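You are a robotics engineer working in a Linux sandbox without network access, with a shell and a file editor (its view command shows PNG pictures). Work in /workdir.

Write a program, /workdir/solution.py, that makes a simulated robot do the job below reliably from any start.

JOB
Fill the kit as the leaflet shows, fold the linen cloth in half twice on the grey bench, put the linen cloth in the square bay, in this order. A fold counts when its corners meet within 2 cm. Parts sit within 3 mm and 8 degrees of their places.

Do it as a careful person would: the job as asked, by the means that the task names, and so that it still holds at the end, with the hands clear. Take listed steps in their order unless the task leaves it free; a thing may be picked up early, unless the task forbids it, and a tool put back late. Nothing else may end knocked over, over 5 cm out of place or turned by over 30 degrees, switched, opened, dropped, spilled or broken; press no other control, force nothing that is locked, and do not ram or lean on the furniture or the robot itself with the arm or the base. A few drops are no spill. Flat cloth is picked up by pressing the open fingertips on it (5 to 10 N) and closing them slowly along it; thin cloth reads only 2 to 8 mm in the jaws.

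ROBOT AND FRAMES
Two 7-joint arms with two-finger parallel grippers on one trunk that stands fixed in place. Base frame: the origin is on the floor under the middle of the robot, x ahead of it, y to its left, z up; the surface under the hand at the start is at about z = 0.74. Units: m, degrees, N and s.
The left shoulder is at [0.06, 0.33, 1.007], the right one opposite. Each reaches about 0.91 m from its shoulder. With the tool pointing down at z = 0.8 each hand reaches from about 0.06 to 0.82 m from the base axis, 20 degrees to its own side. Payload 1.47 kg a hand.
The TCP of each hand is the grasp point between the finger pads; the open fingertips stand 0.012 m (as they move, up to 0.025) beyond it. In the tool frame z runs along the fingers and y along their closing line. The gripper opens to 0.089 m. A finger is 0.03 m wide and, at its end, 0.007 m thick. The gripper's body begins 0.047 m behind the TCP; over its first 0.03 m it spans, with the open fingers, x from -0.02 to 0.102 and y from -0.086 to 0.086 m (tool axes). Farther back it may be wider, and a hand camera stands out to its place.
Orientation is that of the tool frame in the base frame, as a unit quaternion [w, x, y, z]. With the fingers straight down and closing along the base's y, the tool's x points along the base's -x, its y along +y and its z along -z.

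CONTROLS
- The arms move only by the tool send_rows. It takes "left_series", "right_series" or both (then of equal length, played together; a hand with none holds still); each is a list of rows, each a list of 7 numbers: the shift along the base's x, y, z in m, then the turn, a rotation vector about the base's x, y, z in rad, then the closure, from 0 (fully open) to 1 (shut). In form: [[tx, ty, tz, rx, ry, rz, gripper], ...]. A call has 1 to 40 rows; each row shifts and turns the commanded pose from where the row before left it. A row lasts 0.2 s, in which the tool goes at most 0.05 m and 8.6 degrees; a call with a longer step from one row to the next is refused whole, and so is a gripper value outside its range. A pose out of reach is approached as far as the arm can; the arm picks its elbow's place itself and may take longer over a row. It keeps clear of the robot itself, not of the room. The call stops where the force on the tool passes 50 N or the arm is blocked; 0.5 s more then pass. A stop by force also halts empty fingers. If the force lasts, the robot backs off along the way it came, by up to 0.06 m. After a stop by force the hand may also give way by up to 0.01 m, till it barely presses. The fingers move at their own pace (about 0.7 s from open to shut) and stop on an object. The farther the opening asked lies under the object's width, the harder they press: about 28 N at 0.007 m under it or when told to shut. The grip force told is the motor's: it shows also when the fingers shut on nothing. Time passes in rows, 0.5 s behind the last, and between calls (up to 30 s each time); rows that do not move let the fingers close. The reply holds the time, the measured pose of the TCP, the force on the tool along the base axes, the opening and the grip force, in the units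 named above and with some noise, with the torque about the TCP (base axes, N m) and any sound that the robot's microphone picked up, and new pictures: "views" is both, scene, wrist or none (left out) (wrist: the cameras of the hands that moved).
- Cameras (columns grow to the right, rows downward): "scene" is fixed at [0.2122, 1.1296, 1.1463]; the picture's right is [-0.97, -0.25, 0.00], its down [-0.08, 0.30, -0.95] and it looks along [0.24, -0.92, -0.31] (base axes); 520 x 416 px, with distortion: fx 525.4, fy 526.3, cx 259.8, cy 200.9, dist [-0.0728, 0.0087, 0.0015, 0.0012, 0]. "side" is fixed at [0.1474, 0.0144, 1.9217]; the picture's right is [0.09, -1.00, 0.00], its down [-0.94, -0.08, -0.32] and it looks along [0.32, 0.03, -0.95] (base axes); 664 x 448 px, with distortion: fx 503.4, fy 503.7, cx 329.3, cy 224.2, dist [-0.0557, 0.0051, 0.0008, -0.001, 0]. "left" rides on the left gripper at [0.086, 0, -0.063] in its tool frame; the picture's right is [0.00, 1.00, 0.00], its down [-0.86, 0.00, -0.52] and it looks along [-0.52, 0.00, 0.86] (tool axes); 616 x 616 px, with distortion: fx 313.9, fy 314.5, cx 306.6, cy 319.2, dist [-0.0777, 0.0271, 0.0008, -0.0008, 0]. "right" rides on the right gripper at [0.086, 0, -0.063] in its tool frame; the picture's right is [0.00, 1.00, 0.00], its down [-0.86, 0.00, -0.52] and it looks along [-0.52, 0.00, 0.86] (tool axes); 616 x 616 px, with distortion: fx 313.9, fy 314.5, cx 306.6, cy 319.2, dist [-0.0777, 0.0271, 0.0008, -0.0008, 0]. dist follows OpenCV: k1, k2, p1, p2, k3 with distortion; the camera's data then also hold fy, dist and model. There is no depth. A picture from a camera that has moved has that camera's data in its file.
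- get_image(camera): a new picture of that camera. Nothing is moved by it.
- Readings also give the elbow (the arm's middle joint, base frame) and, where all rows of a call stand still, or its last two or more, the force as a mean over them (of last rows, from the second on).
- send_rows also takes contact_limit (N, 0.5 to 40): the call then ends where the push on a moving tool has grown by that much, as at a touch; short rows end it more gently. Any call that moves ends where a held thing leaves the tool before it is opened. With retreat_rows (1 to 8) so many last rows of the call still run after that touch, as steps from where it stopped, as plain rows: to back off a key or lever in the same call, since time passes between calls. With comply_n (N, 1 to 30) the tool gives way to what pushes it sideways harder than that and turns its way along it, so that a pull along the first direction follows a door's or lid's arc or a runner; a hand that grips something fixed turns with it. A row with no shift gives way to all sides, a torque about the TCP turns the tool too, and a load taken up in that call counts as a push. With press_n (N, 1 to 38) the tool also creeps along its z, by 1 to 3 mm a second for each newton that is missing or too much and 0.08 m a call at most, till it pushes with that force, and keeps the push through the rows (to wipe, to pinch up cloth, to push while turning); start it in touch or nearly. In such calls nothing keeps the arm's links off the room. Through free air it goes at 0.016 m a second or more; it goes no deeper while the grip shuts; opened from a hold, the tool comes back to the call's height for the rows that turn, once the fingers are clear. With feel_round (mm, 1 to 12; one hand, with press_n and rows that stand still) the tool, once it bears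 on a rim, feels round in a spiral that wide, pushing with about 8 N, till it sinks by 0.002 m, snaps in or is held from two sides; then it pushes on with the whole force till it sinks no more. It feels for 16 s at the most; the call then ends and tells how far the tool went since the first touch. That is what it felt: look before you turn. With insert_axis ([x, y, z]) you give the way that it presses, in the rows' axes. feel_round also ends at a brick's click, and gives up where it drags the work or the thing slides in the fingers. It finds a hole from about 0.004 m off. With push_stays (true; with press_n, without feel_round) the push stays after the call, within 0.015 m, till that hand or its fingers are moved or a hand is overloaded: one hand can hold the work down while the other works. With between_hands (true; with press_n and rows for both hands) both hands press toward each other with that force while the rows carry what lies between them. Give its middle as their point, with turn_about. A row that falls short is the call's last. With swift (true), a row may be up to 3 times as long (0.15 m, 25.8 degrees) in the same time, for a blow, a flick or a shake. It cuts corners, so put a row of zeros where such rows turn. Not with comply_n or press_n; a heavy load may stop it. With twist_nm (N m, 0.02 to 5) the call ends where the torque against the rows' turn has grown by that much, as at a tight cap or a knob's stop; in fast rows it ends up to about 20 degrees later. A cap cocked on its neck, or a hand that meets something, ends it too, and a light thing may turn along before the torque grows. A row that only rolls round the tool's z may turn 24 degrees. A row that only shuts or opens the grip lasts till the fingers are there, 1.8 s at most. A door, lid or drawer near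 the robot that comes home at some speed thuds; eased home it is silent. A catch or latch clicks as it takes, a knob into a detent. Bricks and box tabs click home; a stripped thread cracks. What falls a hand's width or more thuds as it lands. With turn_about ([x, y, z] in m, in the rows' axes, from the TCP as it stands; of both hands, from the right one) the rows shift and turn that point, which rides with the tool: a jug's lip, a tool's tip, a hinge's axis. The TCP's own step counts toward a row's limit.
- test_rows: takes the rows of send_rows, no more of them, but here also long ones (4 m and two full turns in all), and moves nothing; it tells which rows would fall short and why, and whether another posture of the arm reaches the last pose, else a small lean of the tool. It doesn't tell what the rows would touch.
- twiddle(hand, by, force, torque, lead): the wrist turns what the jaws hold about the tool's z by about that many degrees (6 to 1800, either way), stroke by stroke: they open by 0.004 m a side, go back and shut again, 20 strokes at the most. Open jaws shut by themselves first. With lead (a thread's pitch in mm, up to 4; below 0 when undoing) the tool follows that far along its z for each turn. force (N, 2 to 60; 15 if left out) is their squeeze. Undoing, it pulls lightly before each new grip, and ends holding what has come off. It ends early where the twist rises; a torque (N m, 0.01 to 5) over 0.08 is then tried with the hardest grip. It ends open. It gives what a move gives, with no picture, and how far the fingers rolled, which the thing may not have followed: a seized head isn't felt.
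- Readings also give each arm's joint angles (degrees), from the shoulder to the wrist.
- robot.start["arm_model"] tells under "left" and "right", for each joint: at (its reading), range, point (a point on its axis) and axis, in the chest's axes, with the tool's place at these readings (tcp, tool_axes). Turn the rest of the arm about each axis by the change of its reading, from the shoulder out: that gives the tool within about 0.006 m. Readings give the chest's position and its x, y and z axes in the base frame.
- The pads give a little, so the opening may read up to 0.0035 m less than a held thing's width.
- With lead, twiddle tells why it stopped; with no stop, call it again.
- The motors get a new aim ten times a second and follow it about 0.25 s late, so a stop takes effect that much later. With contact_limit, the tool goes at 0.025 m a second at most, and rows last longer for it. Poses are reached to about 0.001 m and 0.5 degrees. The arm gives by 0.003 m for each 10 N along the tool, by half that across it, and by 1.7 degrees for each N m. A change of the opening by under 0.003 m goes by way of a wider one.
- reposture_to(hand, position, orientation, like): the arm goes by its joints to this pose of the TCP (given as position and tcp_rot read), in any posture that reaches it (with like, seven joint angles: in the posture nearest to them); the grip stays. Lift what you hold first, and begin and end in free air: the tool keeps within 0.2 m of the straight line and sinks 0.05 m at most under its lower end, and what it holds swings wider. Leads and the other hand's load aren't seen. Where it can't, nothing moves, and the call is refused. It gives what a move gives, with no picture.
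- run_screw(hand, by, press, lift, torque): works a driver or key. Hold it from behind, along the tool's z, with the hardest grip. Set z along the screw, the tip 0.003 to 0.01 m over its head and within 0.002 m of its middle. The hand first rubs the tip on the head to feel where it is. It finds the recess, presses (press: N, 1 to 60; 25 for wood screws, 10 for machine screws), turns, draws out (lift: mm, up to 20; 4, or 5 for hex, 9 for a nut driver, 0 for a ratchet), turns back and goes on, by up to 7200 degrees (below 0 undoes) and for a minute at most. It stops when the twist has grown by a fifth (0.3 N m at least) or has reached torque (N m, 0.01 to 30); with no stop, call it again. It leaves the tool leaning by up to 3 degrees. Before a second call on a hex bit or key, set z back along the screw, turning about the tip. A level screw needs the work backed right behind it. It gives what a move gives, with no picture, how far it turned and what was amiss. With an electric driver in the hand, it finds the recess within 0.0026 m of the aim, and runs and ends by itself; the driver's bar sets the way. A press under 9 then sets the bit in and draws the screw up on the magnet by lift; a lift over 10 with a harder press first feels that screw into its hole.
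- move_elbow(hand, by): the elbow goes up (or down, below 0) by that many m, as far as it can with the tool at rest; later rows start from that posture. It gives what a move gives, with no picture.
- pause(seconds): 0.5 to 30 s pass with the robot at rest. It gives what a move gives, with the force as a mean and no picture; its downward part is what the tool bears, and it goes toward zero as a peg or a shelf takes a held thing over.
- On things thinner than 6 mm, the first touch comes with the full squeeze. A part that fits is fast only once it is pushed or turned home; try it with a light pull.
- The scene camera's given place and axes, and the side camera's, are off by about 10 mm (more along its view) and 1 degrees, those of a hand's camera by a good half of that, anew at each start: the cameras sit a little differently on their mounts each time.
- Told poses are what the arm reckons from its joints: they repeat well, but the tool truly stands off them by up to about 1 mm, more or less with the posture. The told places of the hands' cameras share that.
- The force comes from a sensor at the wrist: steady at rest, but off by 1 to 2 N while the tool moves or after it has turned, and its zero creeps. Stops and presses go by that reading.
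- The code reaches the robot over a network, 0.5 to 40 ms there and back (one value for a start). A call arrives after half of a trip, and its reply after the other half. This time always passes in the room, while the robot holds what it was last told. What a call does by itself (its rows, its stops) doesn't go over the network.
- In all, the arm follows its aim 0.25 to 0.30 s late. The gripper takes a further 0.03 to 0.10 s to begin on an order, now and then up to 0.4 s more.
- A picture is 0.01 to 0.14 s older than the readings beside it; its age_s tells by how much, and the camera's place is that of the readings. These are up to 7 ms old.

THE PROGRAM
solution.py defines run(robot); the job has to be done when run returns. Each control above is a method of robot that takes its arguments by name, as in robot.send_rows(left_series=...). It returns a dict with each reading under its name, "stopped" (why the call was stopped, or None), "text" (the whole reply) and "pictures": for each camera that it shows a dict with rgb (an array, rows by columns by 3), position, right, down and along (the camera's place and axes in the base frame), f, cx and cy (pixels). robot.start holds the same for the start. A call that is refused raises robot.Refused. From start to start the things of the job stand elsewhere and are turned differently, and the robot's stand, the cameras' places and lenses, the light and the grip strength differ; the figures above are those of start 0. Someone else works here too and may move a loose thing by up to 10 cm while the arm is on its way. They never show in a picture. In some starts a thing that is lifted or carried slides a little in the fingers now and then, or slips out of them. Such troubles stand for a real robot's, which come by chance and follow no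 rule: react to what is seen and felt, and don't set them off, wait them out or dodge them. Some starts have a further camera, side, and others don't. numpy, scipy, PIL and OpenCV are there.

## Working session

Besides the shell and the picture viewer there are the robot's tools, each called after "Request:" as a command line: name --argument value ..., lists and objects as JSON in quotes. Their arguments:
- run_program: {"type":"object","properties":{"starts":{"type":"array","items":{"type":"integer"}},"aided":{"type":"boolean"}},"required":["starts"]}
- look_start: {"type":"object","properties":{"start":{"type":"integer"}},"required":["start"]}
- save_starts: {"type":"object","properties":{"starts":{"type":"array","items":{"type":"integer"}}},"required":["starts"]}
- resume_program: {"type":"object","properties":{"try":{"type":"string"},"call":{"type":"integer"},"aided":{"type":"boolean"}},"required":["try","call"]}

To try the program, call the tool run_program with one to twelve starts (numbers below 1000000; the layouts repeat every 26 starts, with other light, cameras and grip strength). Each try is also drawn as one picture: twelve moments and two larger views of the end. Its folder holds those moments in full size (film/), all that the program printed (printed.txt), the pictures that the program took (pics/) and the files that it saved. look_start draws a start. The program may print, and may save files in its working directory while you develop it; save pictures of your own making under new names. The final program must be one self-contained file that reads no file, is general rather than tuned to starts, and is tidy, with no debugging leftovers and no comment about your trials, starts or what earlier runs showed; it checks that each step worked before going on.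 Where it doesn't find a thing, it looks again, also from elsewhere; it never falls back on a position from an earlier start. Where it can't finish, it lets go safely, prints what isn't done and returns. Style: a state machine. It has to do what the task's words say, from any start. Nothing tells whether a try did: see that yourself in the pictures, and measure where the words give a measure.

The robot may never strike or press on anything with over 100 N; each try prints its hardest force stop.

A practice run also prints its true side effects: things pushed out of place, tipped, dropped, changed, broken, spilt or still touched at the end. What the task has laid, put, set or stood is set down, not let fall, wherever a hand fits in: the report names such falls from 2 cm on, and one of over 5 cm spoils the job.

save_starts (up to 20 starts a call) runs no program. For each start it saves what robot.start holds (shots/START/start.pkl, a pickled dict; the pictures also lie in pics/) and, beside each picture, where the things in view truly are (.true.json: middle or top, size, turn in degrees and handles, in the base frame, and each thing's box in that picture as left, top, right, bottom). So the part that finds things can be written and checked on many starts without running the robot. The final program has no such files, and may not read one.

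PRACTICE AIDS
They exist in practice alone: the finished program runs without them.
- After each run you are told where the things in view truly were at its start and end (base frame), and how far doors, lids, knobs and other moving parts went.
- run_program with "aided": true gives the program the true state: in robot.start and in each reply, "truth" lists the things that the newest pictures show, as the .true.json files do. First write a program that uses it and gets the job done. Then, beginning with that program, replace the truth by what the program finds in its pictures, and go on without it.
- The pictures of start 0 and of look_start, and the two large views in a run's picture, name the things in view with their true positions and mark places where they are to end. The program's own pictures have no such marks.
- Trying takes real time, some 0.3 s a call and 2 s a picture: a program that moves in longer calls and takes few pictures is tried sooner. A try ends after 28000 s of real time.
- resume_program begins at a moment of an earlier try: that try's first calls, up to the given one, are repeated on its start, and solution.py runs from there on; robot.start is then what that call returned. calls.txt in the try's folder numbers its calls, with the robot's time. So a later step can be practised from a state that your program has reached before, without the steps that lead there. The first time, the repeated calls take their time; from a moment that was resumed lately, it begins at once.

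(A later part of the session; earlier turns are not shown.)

```bash
cd /workdir && sed -n 305,365p src/i_folder.py; cat src/z_job.py
```

```text
        last = plan.pinches[-1]
        self.approach(plan.pinches, plan.takes)
        if self.cloth:
            self.check_unmoved(last.hand, last.point)
        downs = {take.hand: take.way(0, 0.005, step=0.015) for take in plan.takes}
        for down in downs.values():
            down.position += (TIP_BEYOND_TCP - tip_beyond(last.opening)) * down.frame[:, 2]
        self.rig.together({hand: [down] for hand, down in downs.items()})
        closing = [Way(rows=6), Way(closure=closure_for(HOLD_OPENING), rows=int(last.opening / 0.0035)), Way(rows=3)]
        self.rig.together({hand: closing for hand in downs}, press_n=PINCH_FORCE, insert_axis=DOWNWARD)

    def lift(self, plan, first=0, **options):
        """Lift what is pinched to a waypoint of the course."""
        hands = [carry.hand for carry in plan.carries]
        self.check_held(*hands)
        self.rig.together({hand: [Way(hand.position + HOVER * UP, step=0.015)] for hand in hands})
        if self.rig.together({carry.hand: [carry.way(first, step=0.02), Way(rows=5)] for carry in plan.carries}, **options):
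            raise Trouble("the cloth is taut between the hands")
        self.check_held(*hands)

    def draw(self, plan, first=0, last=-1):
        """Draw the hanging cloth out along a part of the course."""
        self.back, self.last_seen, self.last_nip = plan.course.back, plan.course.middle, plan.course.path[-1]
        steps = range(len(plan.course.path))[first + 1:last]
        self.rig.together({carry.hand: [*(carry.way(index, step=0.015) for index in steps), Way(rows=2)] for carry in plan.carries})

    def release(self, plan):
        """Open the fingers and stroke the pinched ridges down."""
        self.rig.together({carry.hand: [Way(closure=closure_for(plan.course.opening), rows=3), Way(rows=2),
                                        carry.way(-1, step=0.008), Way(rows=2), carry.way(-1, HOVER, step=0.02)]
                           for carry in plan.carries})
        self.withdraw_left()

    def reach_for(self, way, point):
        """Bring the right hand down to just over a waypoint, unless the cloth near a point has moved."""
        hand = self.rig.right
        self.rise(hand, way.closure)
        hand.travel(hand.within_reach(Way(way.position + 0.12 * UP, way.frame), 0.008))
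        self.check_unmoved(hand, point)
        hand.move(Way(way.position + 0.02 * UP, step=0.02))

    def bite(self, wall, outward):
        """Work the right hand's lower pad under what overhangs the bay's wall, tilted as far as there is room, and shut the fingers."""
        hand = self.rig.right
        for tilt in (45.0, 40.0, 35.0, 30.0):
            ways = [pad_way(wall + past * outward + height * UP, slanted(hand, wall, outward, tilt), -outward, opening, step=0.005, rows=5)
                    for past, height, opening in BITE_PATH]
            if all(self.planner.allows(hand, way) for way in ways):
                break
        else:
            raise Trouble("the hand cannot get at the cloth's end")
        self.reach_for(ways[0], wall + 0.1 * outward)
        hand.move(*(move for way in ways for move in (way, Way(rows=2))))
        self.check_held(hand)

    def slip_off(self, opening):
        """Raise the upper of the right hand's slanting fingers, and draw the lower one from under the cloth."""
        hand = self.rig.right
        opened = hand.position + (opening / 2 - 0.003) * np.sign(hand.frame[2, 1]) * hand.frame[:, 1]
        clear = opened - 0.035 * hand.frame[:, 2]
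        hand.move(Way(opened, closure=closure_for(opening), rows=6), Way(rows=2), Way(clear, step=0.006), Way(clear + 0.05 * UP, step=0.01))
# --------------------------------------------------------------------------
# The job
# --------------------------------------------------------------------------

# For each hand: places (x, y, yaw) from which to look for the kit, and views (y on the kit, yaw) to calibrate by.
OVERLOOKS = {"left": ((0.42, 0.2, -200.0), (0.40, 0.05, -230.0), (0.45, 0.3, -160.0)),
             "right": ((0.45, 0.05, -150.0), (0.42, 0.15, -130.0), (0.45, -0.05, -170.0))}
CALIBRATION_LOOKS = {"left": ((0.15, -110.0), (0.02, -190.0), (0.16, -200.0), (0.09, -290.0)),
                     "right": ((0.09, -50.0), (0.09, -130.0), (0.09, -210.0))}


class State(Enum):
    SIGHT_RIGHT = auto()
    SIGHT_LEFT = auto()
    NEXT_PART = auto()
    SEARCH_PARTS = auto()
    INSPECT_PART = auto()
    PICK_PART = auto()
    PUT_PART = auto()
    RECOVER_PART = auto()
    CHECK_KIT = auto()
    FIND_CLOTH = auto()
    OPEN_CLOTH = auto()
    DRAPE_CLOTH = auto()
    SQUARE_CLOTH = auto()
    FOLD_ONCE = auto()
    FOLD_TWICE = auto()
    STOW_CLOTH = auto()
    CHECK_BAY = auto()
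    RECOVER_CLOTH = auto()
    GIVE_UP = auto()
    END = auto()


# For each state: how often it may be entered (for each part), and what follows trouble in it.
RULES = {
    State.SIGHT_RIGHT: (6, State.SIGHT_RIGHT),
    State.SIGHT_LEFT: (6, State.SIGHT_LEFT),
    State.NEXT_PART: (99, State.RECOVER_PART),
    State.SEARCH_PARTS: (14, State.RECOVER_PART),
    State.INSPECT_PART: (12, State.RECOVER_PART),
    State.PICK_PART: (10, State.RECOVER_PART),
    State.PUT_PART: (10, State.RECOVER_PART),
    State.RECOVER_PART: (20, State.RECOVER_PART),
    State.CHECK_KIT: (8, State.RECOVER_PART),
    State.FIND_CLOTH: (80, State.CHECK_BAY),
    State.OPEN_CLOTH: (30, State.RECOVER_CLOTH),
    State.DRAPE_CLOTH: (15, State.RECOVER_CLOTH),
    State.SQUARE_CLOTH: (20, State.RECOVER_CLOTH),
    State.FOLD_ONCE: (10, State.RECOVER_CLOTH),
    State.FOLD_TWICE: (12, State.RECOVER_CLOTH),
    State.STOW_CLOTH: (10, State.RECOVER_CLOTH),
    State.CHECK_BAY: (15, State.RECOVER_CLOTH),
    State.RECOVER_CLOTH: (25, State.RECOVER_CLOTH),
    State.GIVE_UP: (1, State.END),
}


class Job:
    """The state machine: each state is the method of its name and returns the next state."""

    def __init__(self, robot):
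        self.rig = Rig(robot)
        self.filler = self.folder = self.part = None
        self.folds, self.stowed = 0, False
        self.visits, self.tries, self.state = Counter(), Counter(), State.SIGHT_RIGHT

    def run(self):
        while self.state is not State.END:
            self.visits[self.state, self.part] += 1
            if self.visit > RULES[self.state][0]:
                self.state = State.GIVE_UP
            try:
                self.state = getattr(self, self.state.name.lower())()
            except Trouble as trouble:
                print(f"{self.state.name}: {trouble}")
                self.state = RULES[self.state][1]

    @property
    def visit(self):
        return self.visits[self.state, self.part]

    def sight(self, hand):
        """Find the kit with a hand's camera, and calibrate that on the empty pockets."""
        x, y, yaw = OVERLOOKS[hand.side][(self.visit - 1) % 3]
        hand.travel(Way(vec(x, y, LOOK_Z), tool_frame(yaw, 12.0)))
        views = [hand.look()]
        score, kit, _ = match_pockets(views[0], LEAFLET, (x, y), 0.3)
        if score < 0.55:
            raise Trouble("the kit does not show")
        for y, yaw in CALIBRATION_LOOKS[hand.side]:
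            hand.move(hand.within_reach(viewpoint(kit.at(0.0, y, RIM_Z), 0.25, yaw, 25.0)))
            views.append(hand.look())
        kit, hand.mount_error = calibrate(views, kit.at(0.0, 0.09, 0.0))
        hand.colour_cast = colour_cast(views, kit)
        return kit

    def sight_right(self):
        self.rig.left.travel(parked(self.rig.left, None))
        kit = self.sight(self.rig.right)
        self.rig.right.travel(parked(self.rig.right, kit))
        return State.SIGHT_LEFT

    def sight_left(self):
        self.filler = Filler(self.rig.left, Scene(self.rig, self.sight(self.rig.left)))
        return State.NEXT_PART

    def next_part(self):
        placements = self.filler.scene.placements
        self.part = next((part for part in LEAFLET if part not in self.filler.seated), None)
        if self.part is None:
            return State.CHECK_KIT
        placement = placements.get(self.part)
        if placement is None or (len(placements) < len(LEAFLET) and self.visits[State.SEARCH_PARTS, self.part] < 3):
            return State.SEARCH_PARTS
        plain = placement.tilt < 1.0 and placement.score > SURE_SCORE and not self.visits[State.PICK_PART, self.part]
        return State.PICK_PART if plain else State.INSPECT_PART

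    def search_parts(self):
        self.filler.survey()
        return State.NEXT_PART

    def inspect_part(self):
        self.filler.inspect(self.part)
        return State.NEXT_PART if self.part in self.filler.seated else State.PICK_PART

    def pick_part(self):
        self.filler.pick(self.part)
        return State.PUT_PART

    def put_part(self):
        self.filler.put()
        return State.NEXT_PART

    def recover_part(self):
        filler = self.filler
        filler.rise()
        if filler.grip and not filler.holds():
            filler.grip, filler.lost_at = None, filler.hand.position
        if not filler.grip:
            return State.NEXT_PART
        if self.visits[State.PUT_PART, self.part] % 2 == 0:
            filler.target = filler.parking(self.part)
        return State.PUT_PART

    def check_kit(self):
        if not self.filler.check_kit():
            return State.NEXT_PART
        self.filler.go(parked(self.rig.left, self.filler.kit))
        if self.stowed:
            return State.END
        self.folder = self.folder or Folder(self.rig, self.filler.scene)
        return State.FIND_CLOTH

    def find_cloth(self):
        """See how the cloth lies, and take the last step that it is ready for and that has tries left."""
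        folder = self.folder
        folder.look()
        most_skew = 0.014 if self.tries[State.SQUARE_CLOTH] else 0.002
        for state, most, is_ready in ((State.STOW_CLOTH, 3, self.folds == 2 and folder.is_folded_twice()),
                                      (State.FOLD_TWICE, 2, self.folds > 0 and folder.strip() is not None),
                                      (State.SQUARE_CLOTH, 2, folder.is_open() and folder.skew()[0] > most_skew),
                                      (State.FOLD_ONCE, 2, folder.is_open())):
            if is_ready and self.tries[state] < most:
                self.tries[state] += 1
                return state
        self.folds, self.tries = 0, Counter()
        return State.OPEN_CLOTH

    def open_cloth(self):
        options = self.folder.edge_pinches()[:3]
        if not options or self.visit % 4 == 0:
            return State.DRAPE_CLOTH
        for pinches in options:
            plan = self.folder.plan_opening(pinches)
            if plan.course is not None:
                self.folder.open(plan)
                return State.FIND_CLOTH
        self.folder.draw_near(options[0][0])
        return State.FIND_CLOTH

    def drape_cloth(self):
        self.folder.drape_by_corner()
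        return State.FIND_CLOTH

    def square_cloth(self):
        self.folder.square()
        return State.FIND_CLOTH

    def fold_once(self):
        self.folder.fold_once()
        self.folds = 1
        return State.FIND_CLOTH

    def fold_twice(self):
        self.folder.fold_twice()
        self.folds = 2
        return State.FIND_CLOTH

    def stow_cloth(self):
        self.folder.stow()
        return State.CHECK_BAY

    def check_bay(self):
        packet = self.folder.look_into_bay()
        self.stowed = self.folds == 2 and self.folder.is_stowed(packet)
        if not self.stowed:
            self.folds = 0
            self.folder.drape(packet.middle, 0.0)
            return State.FIND_CLOTH
        self.rig.right.travel(parked(self.rig.right, self.folder.kit))
        return State.CHECK_KIT

    def recover_cloth(self):
        self.folder.let_go()
        return State.FIND_CLOTH

    def give_up(self):
        seated = self.filler.seated if self.filler else set()
        undone = [f"the {part.name} in its pocket" for part in LEAFLET if part not in seated]
        undone += ["the first fold", "the second fold"][self.folds:] + ["the cloth in the bay"] * (not self.stowed)
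        print("Not done: " + (", ".join(undone) or "the last look at the kit"))
        if self.filler and self.filler.grip:
            self.filler.set_down()
        if self.folder and not self.stowed:
            self.folder.let_go()
        return State.END


def run(robot):
    Job(robot).run()
```

```bash
cd /workdir && cat src/a_base.py src/b_motion.py
```

```text
"""Fill the class kit, fold the linen cloth twice and lay it in the square bay.

The job runs as a state machine (class Job, at the end).  Everything is found
with the two hand cameras, which are first calibrated on the kit's pockets.
Lengths are in metres and angles in degrees unless a name says otherwise.
"""
import itertools
from collections import Counter
from contextlib import suppress
from dataclasses import dataclass, replace
from enum import Enum, auto
from functools import cached_property, lru_cache

import cv2
import numpy as np
from scipy import ndimage
from scipy.optimize import least_squares
from scipy.spatial.transform import Rotation


class Trouble(Exception):
    """A step did not work; the state machine decides what follows."""


# --------------------------------------------------------------------------
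# Geometry
# --------------------------------------------------------------------------

UP = np.array([0.0, 0.0, 1.0])
TOOL_DOWN = np.diag([-1.0, 1.0, -1.0])


def vec(*parts):
    return np.hstack(parts).astype(float)


def norm(v):
    return np.linalg.norm(v, axis=-1)


def unit(v):
    v = np.asarray(v, float)
    return v / np.maximum(norm(v), 1e-12)[..., None]


def wrap(angle):
    return (angle + 180.0) % 360.0 - 180.0


def bearing(v):
    return np.degrees(np.arctan2(v[..., 1], v[..., 0]))


def heading(angle):
    return np.array([np.cos(np.radians(angle)), np.sin(np.radians(angle)), 0.0])


def angle_between(a, b):
    return np.degrees(np.arccos(np.clip(unit(a) @ unit(b), -1.0, 1.0)))


def turn(axis, angle):
    return from_rotvec(unit(axis) * np.radians(angle))


def from_rotvec(v):
    return cv2.Rodrigues(np.asarray(v, float))[0]


def to_rotvec(matrix):
    return Rotation.from_matrix(matrix).as_rotvec()


def swing(a, b):
    """Rotation vector of the least turn that takes direction a to direction b."""
    return unit(np.cross(a, b)) * np.radians(angle_between(a, b))


def tool_frame(yaw, lean=0.0):
    """Fingers down with the camera toward -heading(yaw); lean tips them under the camera."""
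    return turn(UP, yaw) @ turn([0, 1, 0], lean) @ TOOL_DOWN


def yaw_and_swing(frame):
    tip = swing(-UP, frame[:, 2])
    return bearing(-(from_rotvec(-tip) @ frame)[:, 0]), tip


# --------------------------------------------------------------------------
# Arms
# --------------------------------------------------------------------------

FULL_OPENING = 0.0887
TIP_BEYOND_TCP = 0.025
WRIST_BEHIND_TCP = 0.247
WRIST_OFFSET = 0.076
WRIST_RANGE = (0.165, 0.640)
UPPER_ARM, FOREARM = 0.298, 0.351
ROW_SHIFT = 0.04
ROW_TURN = 8.0
ROWS_PER_CALL = 40


def closure_for(opening):
    return float(np.clip(1.0 - opening / FULL_OPENING, 0.0, 1.0))


def tip_beyond(opening):
    """The fingers swing: the wider they stand, the less they reach beyond the TCP."""
    return TIP_BEYOND_TCP - 9.3 * (opening / 2 - 0.007) ** 2


def gripper_boxes(opening):
    """The gripper as boxes in the tool frame, each as its low and its high corner."""
    half, tip = opening / 2, tip_beyond(opening)
    finger = [((-0.0155, half, tip - 0.010), (0.0155, half + 0.0075, tip)),
              ((-0.0160, half, tip - 0.050), (0.0160, half + 0.0135, tip - 0.010)),
              ((-0.0160, half, tip - 0.058), (0.0160, half + 0.0300, tip - 0.044)),
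              ((-0.0160, half, tip - 0.100), (0.0160, half + 0.0500, tip - 0.056))]
    mirrored = [((low[0], -high[1], low[2]), (high[0], -low[1], high[2])) for low, high in finger]
    body = [((-0.024, -0.052, -0.080), (0.024, 0.052, -0.046)),
            ((-0.057, -0.052, -0.250), (0.060, 0.052, -0.078)),
            ((0.060, -0.026, -0.120), (0.106, 0.026, -0.060))]
    return np.array(finger + mirrored + body)


def gripper_points(position, frame, opening):
    boxes = gripper_boxes(opening)
    shares = np.array(list(itertools.product((0, 0.25, 0.5, 0.75, 1), (0, 0.5, 1), (0, 0.5, 1))))
    return position + (boxes[:, :1] + shares * (boxes[:, 1:] - boxes[:, :1])).reshape(-1, 3) @ frame.T


class Chain:
    """An arm's joints, from the model that the robot tells at the start."""

    def __init__(self, model, chest):
        self.rest = vec(model["at"])
        self.points = np.array(model["point"]) + vec(chest)
        self.axes = unit(model["axis"])
        self.limits = np.array(model["range"]).T
        self.tcp, self.frame = vec(model["tcp"]) + vec(chest), np.array(model["tool_axes"]).T

    def pose(self, angles):
        """Place and frame of the tool, and point and axis of each joint."""
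        frame, shift, points, axes = np.eye(3), np.zeros(3), [], []
        for point, axis, angle in zip(self.points, self.axes, angles - self.rest):
            points.append(frame @ point + shift)
            axes.append(frame @ axis)
            frame = frame @ turn(axis, angle)
            shift = points[-1] - frame @ point
        return frame @ self.tcp + shift, frame @ self.frame, np.array(points), np.array(axes)

    def solve(self, position, frame, angles, free=np.ones(7)):
        """Joint angles for a pose, found from the given ones; None if there are none."""
        for _ in range(60):
            at, turned, points, axes = self.pose(angles)
            error = vec(position - at, 0.3 * to_rotvec(frame @ turned.T))
            if norm(error) < 1e-3:
                return angles
            jacobian = np.vstack([np.cross(axes, at - points).T, 0.3 * axes.T]) * free
            step = jacobian.T @ np.linalg.solve(jacobian @ jacobian.T + 1e-4 * np.eye(6), error)
            angles = np.clip(angles + np.degrees(step) * min(1.0, 0.3 / (abs(step).max() + 1e-9)), *self.limits)
        return None

    def elbow(self, angles):
        return self.pose(angles)[2][2]


@dataclass
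class Way:
    """A waypoint; what is left out stays as it is."""
    position: np.ndarray = None
    frame: np.ndarray = None
    closure: float = None
    step: float = ROW_SHIFT
    rows: int = 1


class Hand:
    """One arm with its gripper and camera; keeps track of the commanded pose."""

    def __init__(self, rig, side):
        self.rig, self.side = rig, side
        model = rig.state["arm_model"][side]
        self.chain = Chain(model, rig.state["chest position"])
        self.shoulder = self.chain.points[0]
        self.mirror = np.sign(self.chain.axes[0, 2])
        self.closure = closure_for(self.opening)
        self.mount_error, self.colour_cast = np.zeros(6), np.zeros(2)
        self.resync()

    def reading(self, name):
        return np.array(self.rig.state[f"{self.side}_{name}"], float)

    @property
    def opening(self):
        return float(self.reading("opening"))

    @property
    def force(self):
        return self.reading("contact_force")

    def measured(self):
        w, x, y, z = self.reading("tcp_rot")
        return self.reading("position"), Rotation.from_quat([x, y, z, w]).as_matrix()

    def resync(self):
        self.position, self.frame = self.measured()

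    def azimuth(self, position, frame):
        return bearing(position - WRIST_BEHIND_TCP * frame[:, 2] - self.shoulder)

    def roll(self, position, frame):
        """How far a pose turns the last joint from the middle of its range."""
        return wrap(yaw_and_swing(frame)[0] - self.azimuth(position, frame) - 180.0)

    def reach_margin(self, position, frame):
        """Distance by which a pose lies inside the arm's range."""
        along = frame[:, 2]
        arm = position - WRIST_BEHIND_TCP * along - self.shoulder
        ahead = arm @ along
        span = np.hypot(ahead, norm(arm - ahead * along) - WRIST_OFFSET)
        return min(span - WRIST_RANGE[0], WRIST_RANGE[1] - span)

    def skeleton(self, position, frame):
        """Points along the middle of the links from the elbow to the gripper, with the elbow high."""
        along = frame[:, 2]
        knuckle = position - WRIST_BEHIND_TCP * along
        wrist = knuckle + WRIST_OFFSET * unit(np.cross(along, np.cross(along, knuckle - self.shoulder)))
        span, outward = norm(wrist - self.shoulder), unit(wrist - self.shoulder)
        ahead = min((UPPER_ARM ** 2 - FOREARM ** 2 + span ** 2) / (2 * span), UPPER_ARM)
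        elbow = self.shoulder + ahead * outward + np.sqrt(UPPER_ARM ** 2 - ahead ** 2) * unit(UP - outward[2] * outward)
        return np.vstack([np.linspace(elbow, wrist, 9), np.linspace(knuckle, position - 0.11 * along, 4)])

    def can_take(self, position, frame, margin=0.0):
        return self.reach_margin(position, frame) > margin and abs(self.roll(position, frame)) < 160.0

    def within_reach(self, way, margin=0.02):
        """The waypoint, drawn in or out as far as the arm's range asks."""
        outward = heading(bearing(way.position - self.shoulder))
        for shift in sorted(np.arange(-0.3, 0.2, 0.01), key=abs):
            if self.reach_margin(way.position + shift * outward, way.frame) > margin:
                return replace(way, position=way.position + shift * outward)
        raise Trouble("a pose was out of reach")

    def legs(self, ways):
        """Start and end of each leg, with yaws unwound so that the last joint stays in range."""
        yaw, tip = yaw_and_swing(self.frame)
        middle = self.azimuth(self.position, self.frame) - 180.0
        guess = middle - self.mirror * self.reading("joint angles")[6]
        here = vec(self.position, guess + wrap(yaw - guess), tip, self.closure)
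        frame, legs = self.frame, []
        for way in ways:
            there = here.copy()
            if way.position is not None:
                there[:3] = way.position
            if way.frame is not None:
                frame = way.frame
                yaw, there[4:7] = yaw_and_swing(frame)
                middle += wrap(self.azimuth(there[:3], frame) - 180.0 - middle)
                there[3] = middle + wrap(yaw - middle)
            if way.closure is not None:
                there[7] = way.closure
            turned = abs(there[3] - here[3]) + np.degrees(norm(there[4:7] - here[4:7]))
            count = max(way.rows, norm(there[:3] - here[:3]) / way.step, turned / ROW_TURN)
            legs.append((here, there, int(np.ceil(count - 1e-6))))
            here = there
        return legs

    def rows(self, legs):
        """Rows for send_rows, each with the commanded pose it leads to."""
        position, frame, rows = self.position, self.frame, []
        for here, there, count in legs:
            for share in np.arange(1, count + 1) / count:
                at = here + (there - here) * share
                new_frame = from_rotvec(at[4:7]) @ tool_frame(at[3])
                row = vec(at[:3] - position, to_rotvec(new_frame @ frame.T), np.clip(at[7], 0.0, 1.0))
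                position, frame = at[:3], new_frame
                rows.append((row.tolist(), position, frame))
        return rows

    def move(self, *ways, **options):
        return self.rig.play({self: self.rows(self.legs(ways))}, **options)

    def easy_posture(self, position, frame):
        """Joint angles for a pose, with the elbow high and not outside the shoulder."""
        def awkwardness(angles):
            elbow = self.chain.elbow(angles) - self.shoulder
            return 4.0 * max(0.0, -self.mirror * elbow[1]) + abs(angles[2]) / 1000.0

        azimuth, roll = self.azimuth(position, frame), self.roll(position, frame)
        postures = []
        for twist in (0.0, -20.0, 20.0, -40.0, 40.0):
            guess = vec(self.mirror * azimuth - twist, 0, twist, 90, 0, 80, -self.mirror * roll)
            postures.append(self.chain.solve(position, frame, guess, free=vec(1, 1, 0, 1, 1, 1, 1)))
        return min((angles for angles in postures if angles is not None), key=awkwardness, default=None)

    def travel(self, way):
        """A long move through free air that ends in an easy posture."""
        angles = self.easy_posture(way.position, way.frame)
        if angles is None:
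            raise Trouble("a pose was out of reach")
        x, y, z, w = Rotation.from_matrix(way.frame).as_quat()
        try:
            reply = self.rig.note(self.rig.robot.reposture_to(
                hand=self.side, position=way.position.tolist(), orientation=[w, x, y, z], like=angles.tolist()))
        except self.rig.robot.Refused as refusal:
            raise Trouble(f"move refused: {refusal}") from None
        self.resync()
        if reply["stopped"]:
            raise Trouble(reply["stopped"])

    def feasible(self, *ways):
        rows = [row for row, _, _ in self.rows(self.legs(ways))][:ROWS_PER_CALL]
        reply = self.rig.robot.test_rows(**{f"{self.side}_series": rows})
        return "would fall short" not in reply["text"]

    def look(self):
        self.rig.wait(0.5)
        reply = self.rig.note(self.rig.robot.get_image(camera=self.side))
        return View(reply["pictures"][self.side], self)


class Rig:
    """The robot with its latest readings."""

    def __init__(self, robot):
        self.robot = robot
        self.state = dict(robot.start)
        self.left, self.right = Hand(self, "left"), Hand(self, "right")

    def note(self, reply):
        self.state.update(reply)
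        return reply

    def wait(self, seconds):
        self.note(self.robot.pause(seconds=seconds))

    def together(self, ways, **options):
        """Move the hands so that each passes its waypoints at the same moments as the other."""
        legs = {hand: hand.legs(own) for hand, own in ways.items()}
        counts = np.max([[leg[2] for leg in own] for own in legs.values()], 0)
        return self.play({hand: hand.rows([(*leg[:2], count) for leg, count in zip(own, counts)])
                          for hand, own in legs.items()}, **options)

    def play(self, plans, **options):
        """Send the rows.  True where a touch that was asked for ended the move."""
        for first in range(0, len(next(iter(plans.values()))), ROWS_PER_CALL):
            part = {hand: rows[first:first + ROWS_PER_CALL] for hand, rows in plans.items()}
            series = {f"{hand.side}_series": [row[0] for row in rows] for hand, rows in part.items()}
            try:
                reply = self.note(self.robot.send_rows(views="none", **series, **options))
            except self.robot.Refused as refusal:
                raise Trouble(f"move refused: {refusal}") from None
            short = "out of reach" in reply["text"]
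            for hand, rows in part.items():
                row, hand.position, hand.frame = rows[-1]
                hand.closure = row[6]
                if reply["stopped"] or short or "press_n" in options:
                    hand.resync()
            if reply["stopped"] and ("as much as was asked" in reply["stopped"] or "feel_round" in options):
                return True
            if reply["stopped"] or short:
                raise Trouble(reply["stopped"] or "a pose was out of reach")
        return False
```

```bash
cd /workdir && cat dev/m0.py dev/m1.py dev/r18.py; cat offf.py; cat /tmp/o.py; cat st rs; cat /tmp/ed.py
```

```text
# cloth statistics
def mm(x): return np.round(np.asarray(x)*1000).astype(int).tolist()
def ms(x): return ','.join(map(str,mm(x)))
def spread(C): return norm(C[:,None]-C).max()
def pplan(p,kit):
    d=lambda s:','.join(map(str,s.attitude.tolist())); c=p.course
    return 'none' if c is None else f"c{p.cost:.1f} b{bearing(c.back):.0f} "+' '.join(d(a)+'>'+d(b) for a,b in zip(p.takes,p.carries))
def wrapm(cls,name,before=None,after=None):
    f=getattr(cls,name)
    def g(self,*a,**k):
        if before: before(self,*a,**k)
        r=f(self,*a,**k)
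        if after: after(self,r,*a,**k)
        return r
    setattr(cls,name,g)
def has(): return 'linen cloth' in TRUTH
def peek(h): return View(h.rig.note(h.rig.robot.get_image(camera=h.side))['pictures'][h.side],h)
def stack(back,z=0.741):
    C=own(); D=C-C.mean(0); return f'S{spread(C)*1000:.0f} b {ms(D@back)} s {ms(D@np.cross(back,UP))} z {ms(C[:,2]-z)}'
def _looked(F,r):
    m=F.cloth.map; b=F.box; s=f'  a{m.area/CLOTH_SIDE**2:.2f} {b.depth*1000:.0f}x{b.width*1000:.0f} f{m.area/b.depth/b.width:.2f}'
    if not has(): print(s); return
    C=own()
    if F.is_open():
        Q=m.quadrangle(b); Q=Q[[norm(Q-c).argmin() for c in C]]; sk=lambda C:(norm(C[0]-C[2])-norm(C[1]-C[3]))/2**.5*1000
        print(s,'skew %.0f true %.0f'%(sk(Q),sk(C)),'xy',ms(norm((Q-C)[:,:2])),'z',ms(C[:,2]-0.741))
    elif 0.38<m.area/CLOTH_SIDE**2<0.6 and b.depth<0.17:
        o=np.argsort(C@b.across); P=[sorted(o[:2]),sorted(o[2:])]
        print(s,'STRIP',' '.join(f'{i}{j} al {mm((C[i]-C[j])@b.across)} bk {mm((C[i]-C[j])@b.back)}' for i,j in P),'z',ms(C[:,2]-0.741))
    elif spread(C)<0.08: print(s,'PACKET',stack(b.back))
    else: print(s)
wrapm(Folder,'look',after=_looked)
def _draw(F,p,first=0,**k):
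    if not first: print(f'   c{p.cost:.1f} b{bearing(p.course.back):.0f} jaw',' '.join(f'{q.hand.opening*1000:.1f}' for q in p.pinches))
wrapm(Folder,'lift',before=_draw)
def _drw(F,p,*a):
    if TAG[0]=='open_cloth': print('   span',mm(0.235-norm(p.carries[1].shift)),'jaw',' '.join(f'{q.hand.opening*1000:.1f}' for q in p.pinches))
wrapm(Folder,'draw',before=_drw)
def _bit(F,r,edge,inward): print(f'   bite {F.rig.right.opening*1000:.1f} at',ms(F.kit.from_base(edge)[:2]),f'dir {bearing(inward):.0f} len',mm(norm(np.subtract(*F.strip()))))
wrapm(Folder,'bite',after=_bit)
def _ch(F,*hands):
    if not all(holds_cloth(h) for h in hands): print('   jaw',' '.join(f'{h.opening*1000:.1f}' for h in hands),f'z{hands[0].position[2]:.2f}')
wrapm(Folder,'check_held',before=_ch)
def _po(F,p,pinches):
    if has(): C=own(); print('   try',' '.join(f'c{norm(C-q.point).argmin()}:{norm(C-q.point).min()*1000:.0f}' for q in pinches),'' if p.course else 'none')
wrapm(Folder,'plan_opening',after=_po)
def _st(F,r,packet):
    b=packet.box(heading(F.kit.yaw)); P=F.kit.from_base(packet.outline)[:,:2]-BAY_MIDDLE
    s=f'  bay {r} {ms(np.ptp(P,axis=0))} {ms(P.min(0))} {ms(P.max(0))}'
    if has(): s+=f" FINAL {stack(heading(-90),FLOOR_Z)} at {ms((F.kit.from_base(own().mean(0))[:2]-BAY_MIDDLE))}"
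    print(s)
wrapm(Folder,'is_stowed',after=_st)
QUIET=('next_part','put_part','find_cloth','sight_left','sight_right','check_bay')
def spy(job):
    for st in State:
        n=st.name.lower()
        if hasattr(job,n):
            def wrapf(f,n):
                def g():
                    TAG[0]=n+(' '+job.part.name if job.part else '')
                    if n not in QUIET: print(round(job.rig.state['t']),TAG[0])
                    return f()
                return g
            setattr(job,n,wrapf(getattr(job,n),n))
def main(robot,prepare=None):
    np.set_printoptions(precision=1)
    job=Job(robot); job.rig.note(robot.start)
    if prepare: prepare(job)
    spy(job)
    try: job.run(); print('END',round(job.rig.state['t']))
    except Exception:
        import traceback; print(traceback.format_exc()[-900:])
    finally: dump()
def cloth_only(job,most=14):
    def sr():
        job.rig.left.travel(parked(job.rig.left,None)); kit=job.sight(job.rig.right); sc=Scene(job.rig,kit)
        print('CAL',repr((kit.middle.round(5).tolist(),round(float(kit.yaw),3),job.rig.right.mount_error.round(5).tolist(),job.rig.right.colour_cast.round(3).tolist())))
        for p in LEAFLET: sc.placements[p]=standing(p,kit.at(*p.pocket,SEAT_Z))
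        job.folder=Folder(job.rig,sc); return State.FIND_CLOTH
    job.sight_right=sr; job.check_kit=lambda: State.END
    RULES[State.FIND_CLOTH]=(most,RULES[State.FIND_CLOTH][1])
_mv=Hand.move
def mv(h,*w,**k):
    r=_mv(h,*w,**k)
    if TAG[0]=='stow_cloth' and (len(w)>2 or (len(w)==2 and h.closure>0.98)): peek(h); print(f'   {h.opening*1000:.1f}',stack(heading(-90),0.741 if h.position[1]<JOB[0].folder.kit.middle[1]-0.2 else 0.758))
    return r
Hand.move=mv; JOB=[]
def prep(job):
    JOB.append(job); cloth_only(job,9)
    cb0=job.check_bay
    def cb():
        if job.folds==2: job.folder.is_stowed(job.folder.look_into_bay())
        return State.END
    job.check_bay=cb; job.give_up=lambda: State.END
    for s,n in ((State.FOLD_ONCE,1),(State.FOLD_TWICE,2),(State.STOW_CLOTH,1),(State.OPEN_CLOTH,4),(State.DRAPE_CLOTH,1)): RULES[s]=(n,RULES[s][1])
    for n in ('open_cloth','drape_cloth'):
        def w(f): return lambda: State.END if job.visits[State.FOLD_ONCE,None] else f()
        setattr(job,n,w(getattr(job,n)))
def run(robot): main(robot,prep)
def show(tag,R,z=0.758):
    peek(R); print(f'  {tag} {R.opening*1000:.1f} F{R.force[1]:.0f},{R.force[2]:.0f}',stack(heading(-90),z),'mid',mm(own().mean(0)[1]-KIT.middle[1]),'top',mm(TRUTH['linen cloth']['top_z']-z))
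def iron(F,front=0.038,o0=0.055,o1=0.08,force=6.0,fixed=0.0):
    R=F.rig.right; back=heading(F.kit.yaw-90); end=F.kit.at(*BAY_END); fr=slanted(R,end,back,0.0); p=end-front*back+0.006*UP
    w=pad_way(p,fr,-back,o0,step=0.008); print('allows',F.planner.allows(R,w))
    R.travel(Way(w.position+0.1*UP,fr)); R.move(Way(w.position+0.03*UP,closure=w.closure,rows=3),w)
    R.move(Way(rows=8),press_n=force,**DOWN); show('pressed',R)
    for o in np.linspace(o0,o1,3)[1:]:
        d=(o-R.opening)/2*(1-fixed)*back
        R.move(Way(R.position+d,closure=closure_for(o),rows=4),Way(rows=1),press_n=force,**DOWN); show('',R)
    R.move(Way(R.position+0.08*UP,step=0.01)); show('free',R)
@guarded
def run(robot):
    global KIT
    job,F,R=resume(robot); KIT=F.kit; show('start',R)
    for a in ARG: iron(F,**a)
    F.view_of_bay()
from off import *
from maps import looks
import libcat
def folder(r,k):
    V,kit=loadrun(r); L=looks(V)[k]; rig=L[-1].rig; sc=Scene(rig,kit)
    for p in LEAFLET: sc.placements[p]=standing(p,kit.at(*p.pocket,SEAT_Z))
    Folder.view_of_bay=lambda s:None
    F=Folder(rig,sc); F.cloth=Cloth(L,kit); return F
class Got(Exception): pass
def grab(s,plan): raise Got(plan)
Folder.pinch=grab
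def span(h,w):
    along=w.frame[:,2]; arm=w.position-WRIST_BEHIND_TCP*along-h.shoulder; ahead=arm@along
    return np.hypot(ahead,norm(arm-ahead*along)-WRIST_OFFSET), norm(arm[:2])
if __name__=='__main__':
  for r,k,b in (('108_start28',2,12),('105_start23',3,12),('108_start29',2,180)):
    F=folder(r,k); F.back=heading(b)
    try: F.fold_once()
    except Got as g: p=g.args[0]
    print(r,pplan(p,F.kit)); c=p.carries[1]; h=c.hand
    for w in c.ways:
        a=h.easy_posture(w.position,w.frame); print('  ',w.position.round(3),np.round(span(h,w),3),round(h.roll(w.position,w.frame)),None if a is None else (a.round(),h.chain.elbow(a).round(2)))
  print(h.chain.limits)
from offf import *
import glob
mm=lambda x: np.round(np.asarray(x)*1000).astype(int).tolist()
for r in sorted(glob.glob('runs/10[58]_start*')):
    r=r[5:]
    V,kit=loadrun(r); idx=[i for i,v in enumerate(V) if v.tag.startswith('find_cloth')]; LL=looks(V)
    for k,L in enumerate(LL[:-1]):
        if not V[idx[3*k+2]+1].tag.startswith('fold_once'): continue
        m=Cloth(L,kit).map; back=heading(0 if r.endswith(('t23','t28')) else 180); b=m.box(back if r!='108_start48' else heading(-156))
        C=np.array(L[-1].truth['linen cloth']['own_corners']); S=np.array(LL[k+1][-1].truth['linen cloth']['own_corners'])
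        sg=[(1,-1),(1,1),(-1,1),(-1,-1)]
        I=[norm(C-b.at(*s)).argmin() for s in sg]; C=C[I]; S=S[I]
        E=np.array([m.outline[np.argmax(m.outline@(s[0]*b.back+s[1]*b.across))] for s in sg]); Q=m.quadrangle(b); Q=Q[[norm(Q-c).argmin() for c in C]]
        def off(P,ref=None):
            ref=P if ref is None else ref; a=unit((ref[1]-ref[0])*(1,1,0)); return [(P[3]-P[0])@a,(P[2]-P[1])@a]
        a=np.cross(back,UP); res=[(S[3]-S[0])@a,(S[2]-S[1])@a]
        f=lambda x:f'{x[0]*1000:3.0f},{x[1]*1000:3.0f} ({np.mean(x)*1000:3.0f})'
        print(f'{r:12}',''.join(map(str,I)),'strip',f(res),'true',f(off(C)),'trueQ',f(off(C,Q)),'ext',f(off(E,Q)),'quad',f(off(Q)))
#!/bin/bash
# st runprefix : dev.txt of all starts of a run, repeats dropped
cd /workdir; for r in $(ls -d runs/$1* | sort -t t -k3 -n); do echo "== ${r#runs/}"; grep -v -e ^CAL $r/dev.txt | sed "s/, 'hardest press[^']*'//; /^  ! [0-9.]* \['hardest/d; s/ out of reach, approached as far as the arm can//" | awk '{k=$0; gsub(/[0-9.]/,"",k); if (k ~ /ecover|ECOVER|!/ && ++n[k]>2) next; print}' | cut -c1-${W:-170} | ${G:-cat}; done; date
#!/bin/bash
# rs run script [python line] : build for a resume
cd /workdir; grep CAL runs/$1/dev.txt | sed 's/CAL /CAL=/' > /tmp/cal.py; echo "$3" >> /tmp/cal.py; ./mk.sh dev/m0.py dev/r0.py dev/r1.py /tmp/cal.py $2 >/dev/null
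class F:
    def __init__(s,n): s.p='/workdir/'+(n if '/' in n else 'src/'+n); s.s=open(s.p).read()
    def sub(s,a,b,new):
        i=s.s.index(a); j=s.s.index(b,i) if b else len(s.s); s.s=s.s[:i]+new+s.s[j:]; s.w()
    def rep(s,a,b):
        assert a in s.s, a; s.s=s.s.replace(a,b); s.w()
    def w(s): open(s.p,'w').write(s.s)
```

```bash
cd /workdir && cp -r src src_bak_1630 && ./py /tmp/o.py 2>&1 | tail -30; W=150 ./st 108 | grep -v -e "^   c" -e "^   span" -e "try" | head -230
```

```text
105_start10  1230 strip  -4, -2 ( -3) true  -6,-11 ( -8) trueQ   2, -3 ( -1) ext  -0, -2 ( -1) quad   0, -0 ( -0)
105_start11  1230 strip  -3, -2 ( -3) true   0, -5 ( -2) trueQ   4, -1 (  2) ext   4,  4 (  4) quad   8,  5 (  7)
105_start12  1230 strip  -0,  2 (  1) true  -1,  1 (  0) trueQ   7,  8 (  7) ext   7, 10 (  9) quad   8, 14 ( 11)
105_start17  0123 strip  17,  3 ( 10) true  37,  9 ( 23) trueQ  40, 12 ( 26) ext  29, 14 ( 21) quad  12, 15 ( 14)
105_start19  1230 strip  -0,  7 (  3) true   1,  2 (  2) trueQ   7,  8 (  8) ext   8, 11 ( 10) quad  11, 13 ( 12)
105_start21  0123 strip   5,  9 (  7) true  15, -6 (  5) trueQ  16, -5 (  5) ext  14,  1 (  8) quad  14, -5 (  4)
105_start23  2103 strip   2,  2 (  2) true  18,  3 ( 10) trueQ   1,-13 ( -6) ext   0,-15 ( -7) quad  -5, -7 ( -6)
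105_start3   1230 strip  -2, -1 ( -2) true  -0, -1 ( -1) trueQ   4,  3 (  3) ext   6,  6 (  6) quad   7, 10 (  8)
105_start7   1230 strip  -3,  1 ( -1) true  -2, -4 ( -3) trueQ   5,  3 (  4) ext   4,  2 (  3) quad   7,  8 (  7)
108_start26  1230 strip  -1, -7 ( -4) true  18,-17 (  1) trueQ  26, -9 (  9) ext  15, -4 (  6) quad  10, -3 (  3)
108_start29  1230 strip  -4, -2 ( -3) true  -6, -9 ( -7) trueQ  -0, -3 ( -2) ext   4,  2 (  3) quad   4,  3 (  4)
108_start31  0321 strip   3,  6 (  5) true  -4, -2 ( -3) trueQ -10, -8 ( -9) ext -13,-10 (-12) quad -11, -8 ( -9)
108_start37  0321 strip   3, 18 ( 11) true   9, 18 ( 13) trueQ  -8,  1 ( -3) ext -10, -6 ( -8) quad -12,-14 (-13)
108_start42  1230 strip  -4,  4 (  0) true  -4, -2 ( -3) trueQ   2,  4 (  3) ext   4,  8 (  6) quad   8, 10 (  9)
108_start43  1230 strip  -9, -5 ( -7) true -16,-22 (-19) trueQ -10,-16 (-13) ext -11,-13 (-12) quad -10,-17 (-14)
108_start47  1230 strip  -2,  1 ( -1) true   0, -9 ( -4) trueQ   5, -4 (  1) ext   7,  2 (  4) quad   7,  4 (  5)
108_start48  3210 strip  -8,-16 (-12) true  -8,-22 (-15) trueQ  -1,-15 ( -8) ext  -5, -5 ( -5) quad  -2,  1 ( -0)
108_start50  1230 strip -11,-10 (-11) true  -9,-30 (-19) trueQ  -5,-26 (-15) ext  -8,-25 (-16) quad   6,-20 ( -7)
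== 108_start26
  a0.21 208x129 f0.58
39 open_cloth
  a0.94 273x269 f0.93 skew 5 true 4 xy 19,12,3,3 z 0,0,0,13
119 square_cloth
  a0.97 274x276 f0.94 skew 4 true 0 xy 21,8,4,3 z 0,0,0,13
159 fold_once
  a0.43 143x234 f0.93 STRIP 01 al -1 bk 2 23 al 7 bk -2 z 1,6,28,30
242 fold_twice
   bite 2.0 at -23,-170 dir -89 len 245
  a0.26 142x139 f0.96 PACKET S15 b -3,-3,8,-2 s 1,-1,1,-2 z 0,3,8,15
285 stow_cloth
   8.8 S14 b -2,-3,9,-3 s 1,0,1,-2 z 0,3,7,14
   8.0 S21 b 4,1,6,-12 s 0,-1,2,0 z 0,2,7,13
   60.0 S20 b 4,2,6,-12 s 0,-2,1,0 z 0,2,7,13
  bay False 88,70 -75,-72 13,-2 FINAL S20 b 4,2,6,-12 s 0,-2,1,0 z 1,3,8,14 at -64,-59
END 321
== 108_start28
  a0.26 123x229 f0.68
40 open_cloth
  a1.00 282x278 f0.93 skew 19 true 18 xy 5,5,4,8 z 0,6,2,2
122 square_cloth
  a0.97 269x279 f0.95 skew -12 true -3 xy 4,6,8,6 z 0,8,2,2
158 fold_once
  ! 215.3 ['the right forearm leant on something, up to 98 N', 'stopped in row 6 (right hand): the arm was blocked (forearm on something outside); the
FOLD_ONCE: stopped in row 6 (right hand): the arm was blocked (forearm on something outside); the commanded pose is now the measured one
215 recover_cloth
  ! 226.7 ['the right forearm leant on something, up to 18 N', 'stopped (right hand): the arm was blocked; the commanded pose is now the measured one'
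FIND_CLOTH: stopped (right hand): the arm was blocked; the commanded pose is now the measured one
END 227
== 108_start29
  a0.22 119x210 f0.65
39 open_cloth
  a0.97 271x275 f0.95 skew 5 true 16 xy 8,7,2,3 z 0,0,0,14
118 square_cloth
  a0.99 270x277 f0.97 skew -2 true 9 xy 8,7,3,4 z 0,0,0,14
156 fold_once
  a0.45 144x244 f0.93 STRIP 01 al -4 bk 3 23 al 2 bk 0 z 3,3,42,39
229 fold_twice
   bite 1.9 at -20,-170 dir -89 len 253
  a0.26 138x141 f0.97 PACKET S12 b 2,-2,2,-3 s 1,-3,2,0 z 1,2,7,12
269 stow_cloth
   4.8 S14 b 3,-1,2,-3 s 1,-3,2,1 z 2,2,5,15
   4.8 S18 b 7,2,-1,-8 s 0,-4,2,3 z 1,2,6,10
   60.5 S18 b 7,2,0,-8 s 0,-4,1,2 z 1,2,7,11
  bay False 158,137 -76,-67 82,70 FINAL S18 b 7,2,0,-8 s 0,-4,1,2 z 2,3,8,12 at -50,-64
END 307
== 108_start31
  a0.26 206x152 f0.61
39 open_cloth
  a0.86 269x273 f0.85
119 open_cloth
  a0.93 272x261 f0.95 skew 3 true -1 xy 14,15,4,3 z 0,11,12,0
194 square_cloth
  a0.92 272x262 f0.95 skew -10 true -9 xy 13,14,4,3 z 0,11,12,0
229 fold_once
  a0.40 142x230 f0.90 STRIP 01 al -3 bk 0 23 al 6 bk -3 z 2,1,26,43
297 fold_twice
   bite 1.7 at -10,-170 dir -91 len 232
  a0.24 137x139 f0.91 PACKET S22 b -5,-7,1,10 s 3,2,-4,-2 z 1,1,18,15
341 stow_cloth
   9.2 S23 b -5,-7,3,10 s 4,3,-5,-3 z 1,1,18,16
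   7.9 S23 b -6,-3,0,9 s 4,3,-5,-2 z 1,0,17,17
   59.7 S23 b -6,-4,-1,9 s 5,3,-4,-2 z 1,1,17,17
  bay False 147,147 -76,-55 71,92 FINAL S23 b -6,-4,-1,9 s 5,3,-4,-2 z 2,2,18,18 at -63,-36
END 378
== 108_start35
  a0.21 208x138 f0.53
39 open_cloth
  a0.38 238x225 f0.51
129 open_cloth
  a0.44 306x200 f0.52
208 open_cloth
  a0.74 264x265 f0.77
294 open_cloth
294 drape_cloth
  a0.56 354x192 f0.60
356 give_up
END 356
== 108_start37
  a0.20 232x123 f0.52
39 open_cloth
  a0.98 273x276 f0.94
119 open_cloth
  a0.98 265x278 f0.97 skew 8 true 21 xy 2,5,6,19 z 2,11,14,7
205 square_cloth
  a0.97 263x280 f0.95 skew -10 true 9 xy 4,5,3,20 z 3,11,14,6
242 fold_once
  a0.43 142x240 f0.93 STRIP 01 al -3 bk -1 23 al 18 bk 14 z 7,0,35,41
319 fold_twice
   bite 2.0 at -18,-170 dir -90 len 250
  a0.26 137x140 f0.98 PACKET S25 b 7,5,-1,-11 s 4,5,-1,-7 z 5,0,24,3
358 stow_cloth
   3.6 S24 b 7,5,-3,-10 s 4,5,-1,-8 z 5,0,22,3
   3.6 S30 b 9,6,-10,-6 s 4,4,1,-8 z 3,0,25,5
   60.4 S29 b 9,6,-8,-6 s 3,4,2,-8 z 3,0,25,4
  bay False 166,134 -94,-69 72,65 FINAL S29 b 9,6,-8,-6 s 3,4,2,-8 z 4,1,26,5 at -61,-54
END 394
== 108_start38
  a0.26 181x151 f0.70
38 open_cloth
  a0.73 260x220 f0.93
112 open_cloth
OPEN_CLOTH: the cloth is taut between the hands
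145 recover_cloth
  a0.28 274x107 f0.69
175 open_cloth
  a0.53 189x261 f0.78
247 open_cloth
247 drape_cloth
  a0.71 275x279 f0.67
296 give_up
END 296
== 108_start42
  a0.22 121x202 f0.67
39 open_cloth
  ! 104.5 ['stopped in row 11 (left hand): the force on the tool passed its limit at 50 N (the readings are from after the stop); the commanded pose i
OPEN_CLOTH: stopped in row 11 (left hand): the force on the tool passed its limit at 50 N (the readings are from after the stop); the commanded pose i
104 recover_cloth
  a0.99 282x274 f0.94 skew 13 true 21 xy 5,7,3,3 z 0,0,3,12
124 square_cloth
  a1.00 273x276 f0.97 skew -3 true 8 xy 2,5,5,4 z 0,0,3,12
160 fold_once
  a0.44 145x247 f0.89 STRIP 01 al -4 bk 3 23 al -4 bk 1 z 0,1,46,39
230 fold_twice
   bite 2.0 at -37,-170 dir -86 len 251
  a0.26 139x140 f0.97 PACKET S14 b 3,0,0,-3 s 1,-1,1,-1 z 0,1,1,12
269 stow_cloth
   4.3 S12 b 4,0,1,-4 s 0,-2,1,0 z 0,1,1,9
   4.3 S20 b 7,3,0,-10 s 1,-2,0,1 z 0,1,1,11
   60.4 S19 b 6,2,1,-9 s 1,-2,1,1 z 0,1,1,11
  bay True 117,122 -71,-68 46,54 FINAL S19 b 6,2,1,-9 s 1,-2,1,1 z 1,2,2,12 at -54,-63
END 306
== 108_start43
SIGHT_RIGHT: the kit does not show
  a0.22 218x110 f0.67
45 open_cloth
  a0.93 274x269 f0.91 skew 7 true 21 xy 17,10,4,6 z 5,0,0,14
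132 square_cloth
  a0.97 275x273 f0.94 skew 8 true 16 xy 7,7,0,6 z 7,0,0,14
172 fold_once
  a0.43 142x235 f0.93 STRIP 01 al -9 bk 5 23 al 5 bk 0 z 0,2,30,29
246 fold_twice
   bite 2.0 at -24,-170 dir -88 len 245
  a0.26 140x142 f0.96 PACKET S14 b 1,-6,8,-2 s 5,-1,-3,-1 z 0,1,1,10
285 stow_cloth
   4.4 S14 b 1,-6,8,-3 s 5,-1,-2,-3 z 0,1,0,9
   4.0 S17 b 4,-3,7,-8 s 4,-2,-1,0 z 0,1,1,10
   60.1 S18 b 5,-3,7,-8 s 4,-2,-2,-1 z 0,1,1,11
  bay False 157,144 -87,-70 70,74 FINAL S18 b 5,-3,7,-8 s 4,-2,-2,-1 z 1,2,2,12 at -66,-58
END 322
== 108_start47
  a0.27 228x141 f0.61
40 open_cloth
  a0.97 275x277 f0.93 skew 11 true 16 xy 4,7,0,6 z 11,0,0,13
125 square_cloth
  a1.01 273x277 f0.97 skew -1 true 5 xy 6,4,4,7 z 10,0,0,13
167 fold_once
  a0.44 143x241 f0.93 STRIP 01 al -2 bk 1 23 al -1 bk 2 z 0,1,42,37
241 fold_twice
   bite 2.1 at -17,-170 dir -90 len 252
  a0.26 140x140 f0.98 PACKET S13 b 0,-1,3,-1 s 1,0,1,-1 z 0,1,1,13
280 stow_cloth
   7.7 S13 b 0,-1,4,-2 s 1,0,1,-2 z 0,1,1,12
   4.6 S22 b 6,2,6,-13 s 0,0,0,-1 z 0,1,1,12
   59.8 S20 b 5,2,6,-12 s 0,0,0,0 z 0,1,1,12
  bay False 166,145 -94,-71 72,74 FINAL S20 b 5,2,6,-12 s 0,0,0,0 z 1,2,2,13 at -67,-59
END 318
== 108_start48
  a0.28 209x152 f0.64
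38 open_cloth
  a0.41 200x246 f0.61
131 open_cloth
  a1.00 277x274 f0.95 skew 3 true 17 xy 14,19,4,8 z 9,8,1,2
239 square_cloth
  a1.01 277x275 f0.97 skew -1 true 12 xy 10,20,3,6 z 9,8,1,2
277 fold_once
  a0.42 139x230 f0.96 STRIP 03 al -8 bk -2 12 al -16 bk 4 z 0,21,21,5
355 fold_twice
   bite 2.0 at -11,-170 dir -93 len 247
  a0.27 148x141 f0.93 PACKET S33 b 2,-13,17,-7 s 4,-7,-4,6 z 0,18,5,4
401 stow_cloth
   11.2 S32 b 0,-11,17,-8 s 5,-8,-4,7 z 0,19,4,3
   11.2 S29 b 7,-14,13,-7 s 3,-5,-4,5 z 0,18,7,3
   60.0 S30 b 7,-14,13,-7 s 3,-5,-4,5 z 0,18,6,3
  bay True 143,142 -73,-71 70,71 FINAL S30 b 7,-14,13,-7 s 3,-5,-4,5 z 1,19,7,4 at -60,-56
END 438
== 108_start50
  a0.21 203x128 f0.60
39 open_cloth
  a0.94 273x273 f0.92 skew -5 true 6 xy 17,7,1,8 z 0,0,0,14
129 square_cloth
  a0.95 272x275 f0.93 skew 12 true 20 xy 13,3,1,6 z 0,0,0,13
165 fold_once
  a0.42 142x235 f0.92 STRIP 01 al -11 bk 3 23 al 10 bk -2 z 3,1,21,27
237 fold_twice
   bite 1.5 at -18,-170 dir -89 len 244
  a0.33 210x161 f0.71
285 open_cloth
END 285
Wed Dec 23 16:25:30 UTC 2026
```

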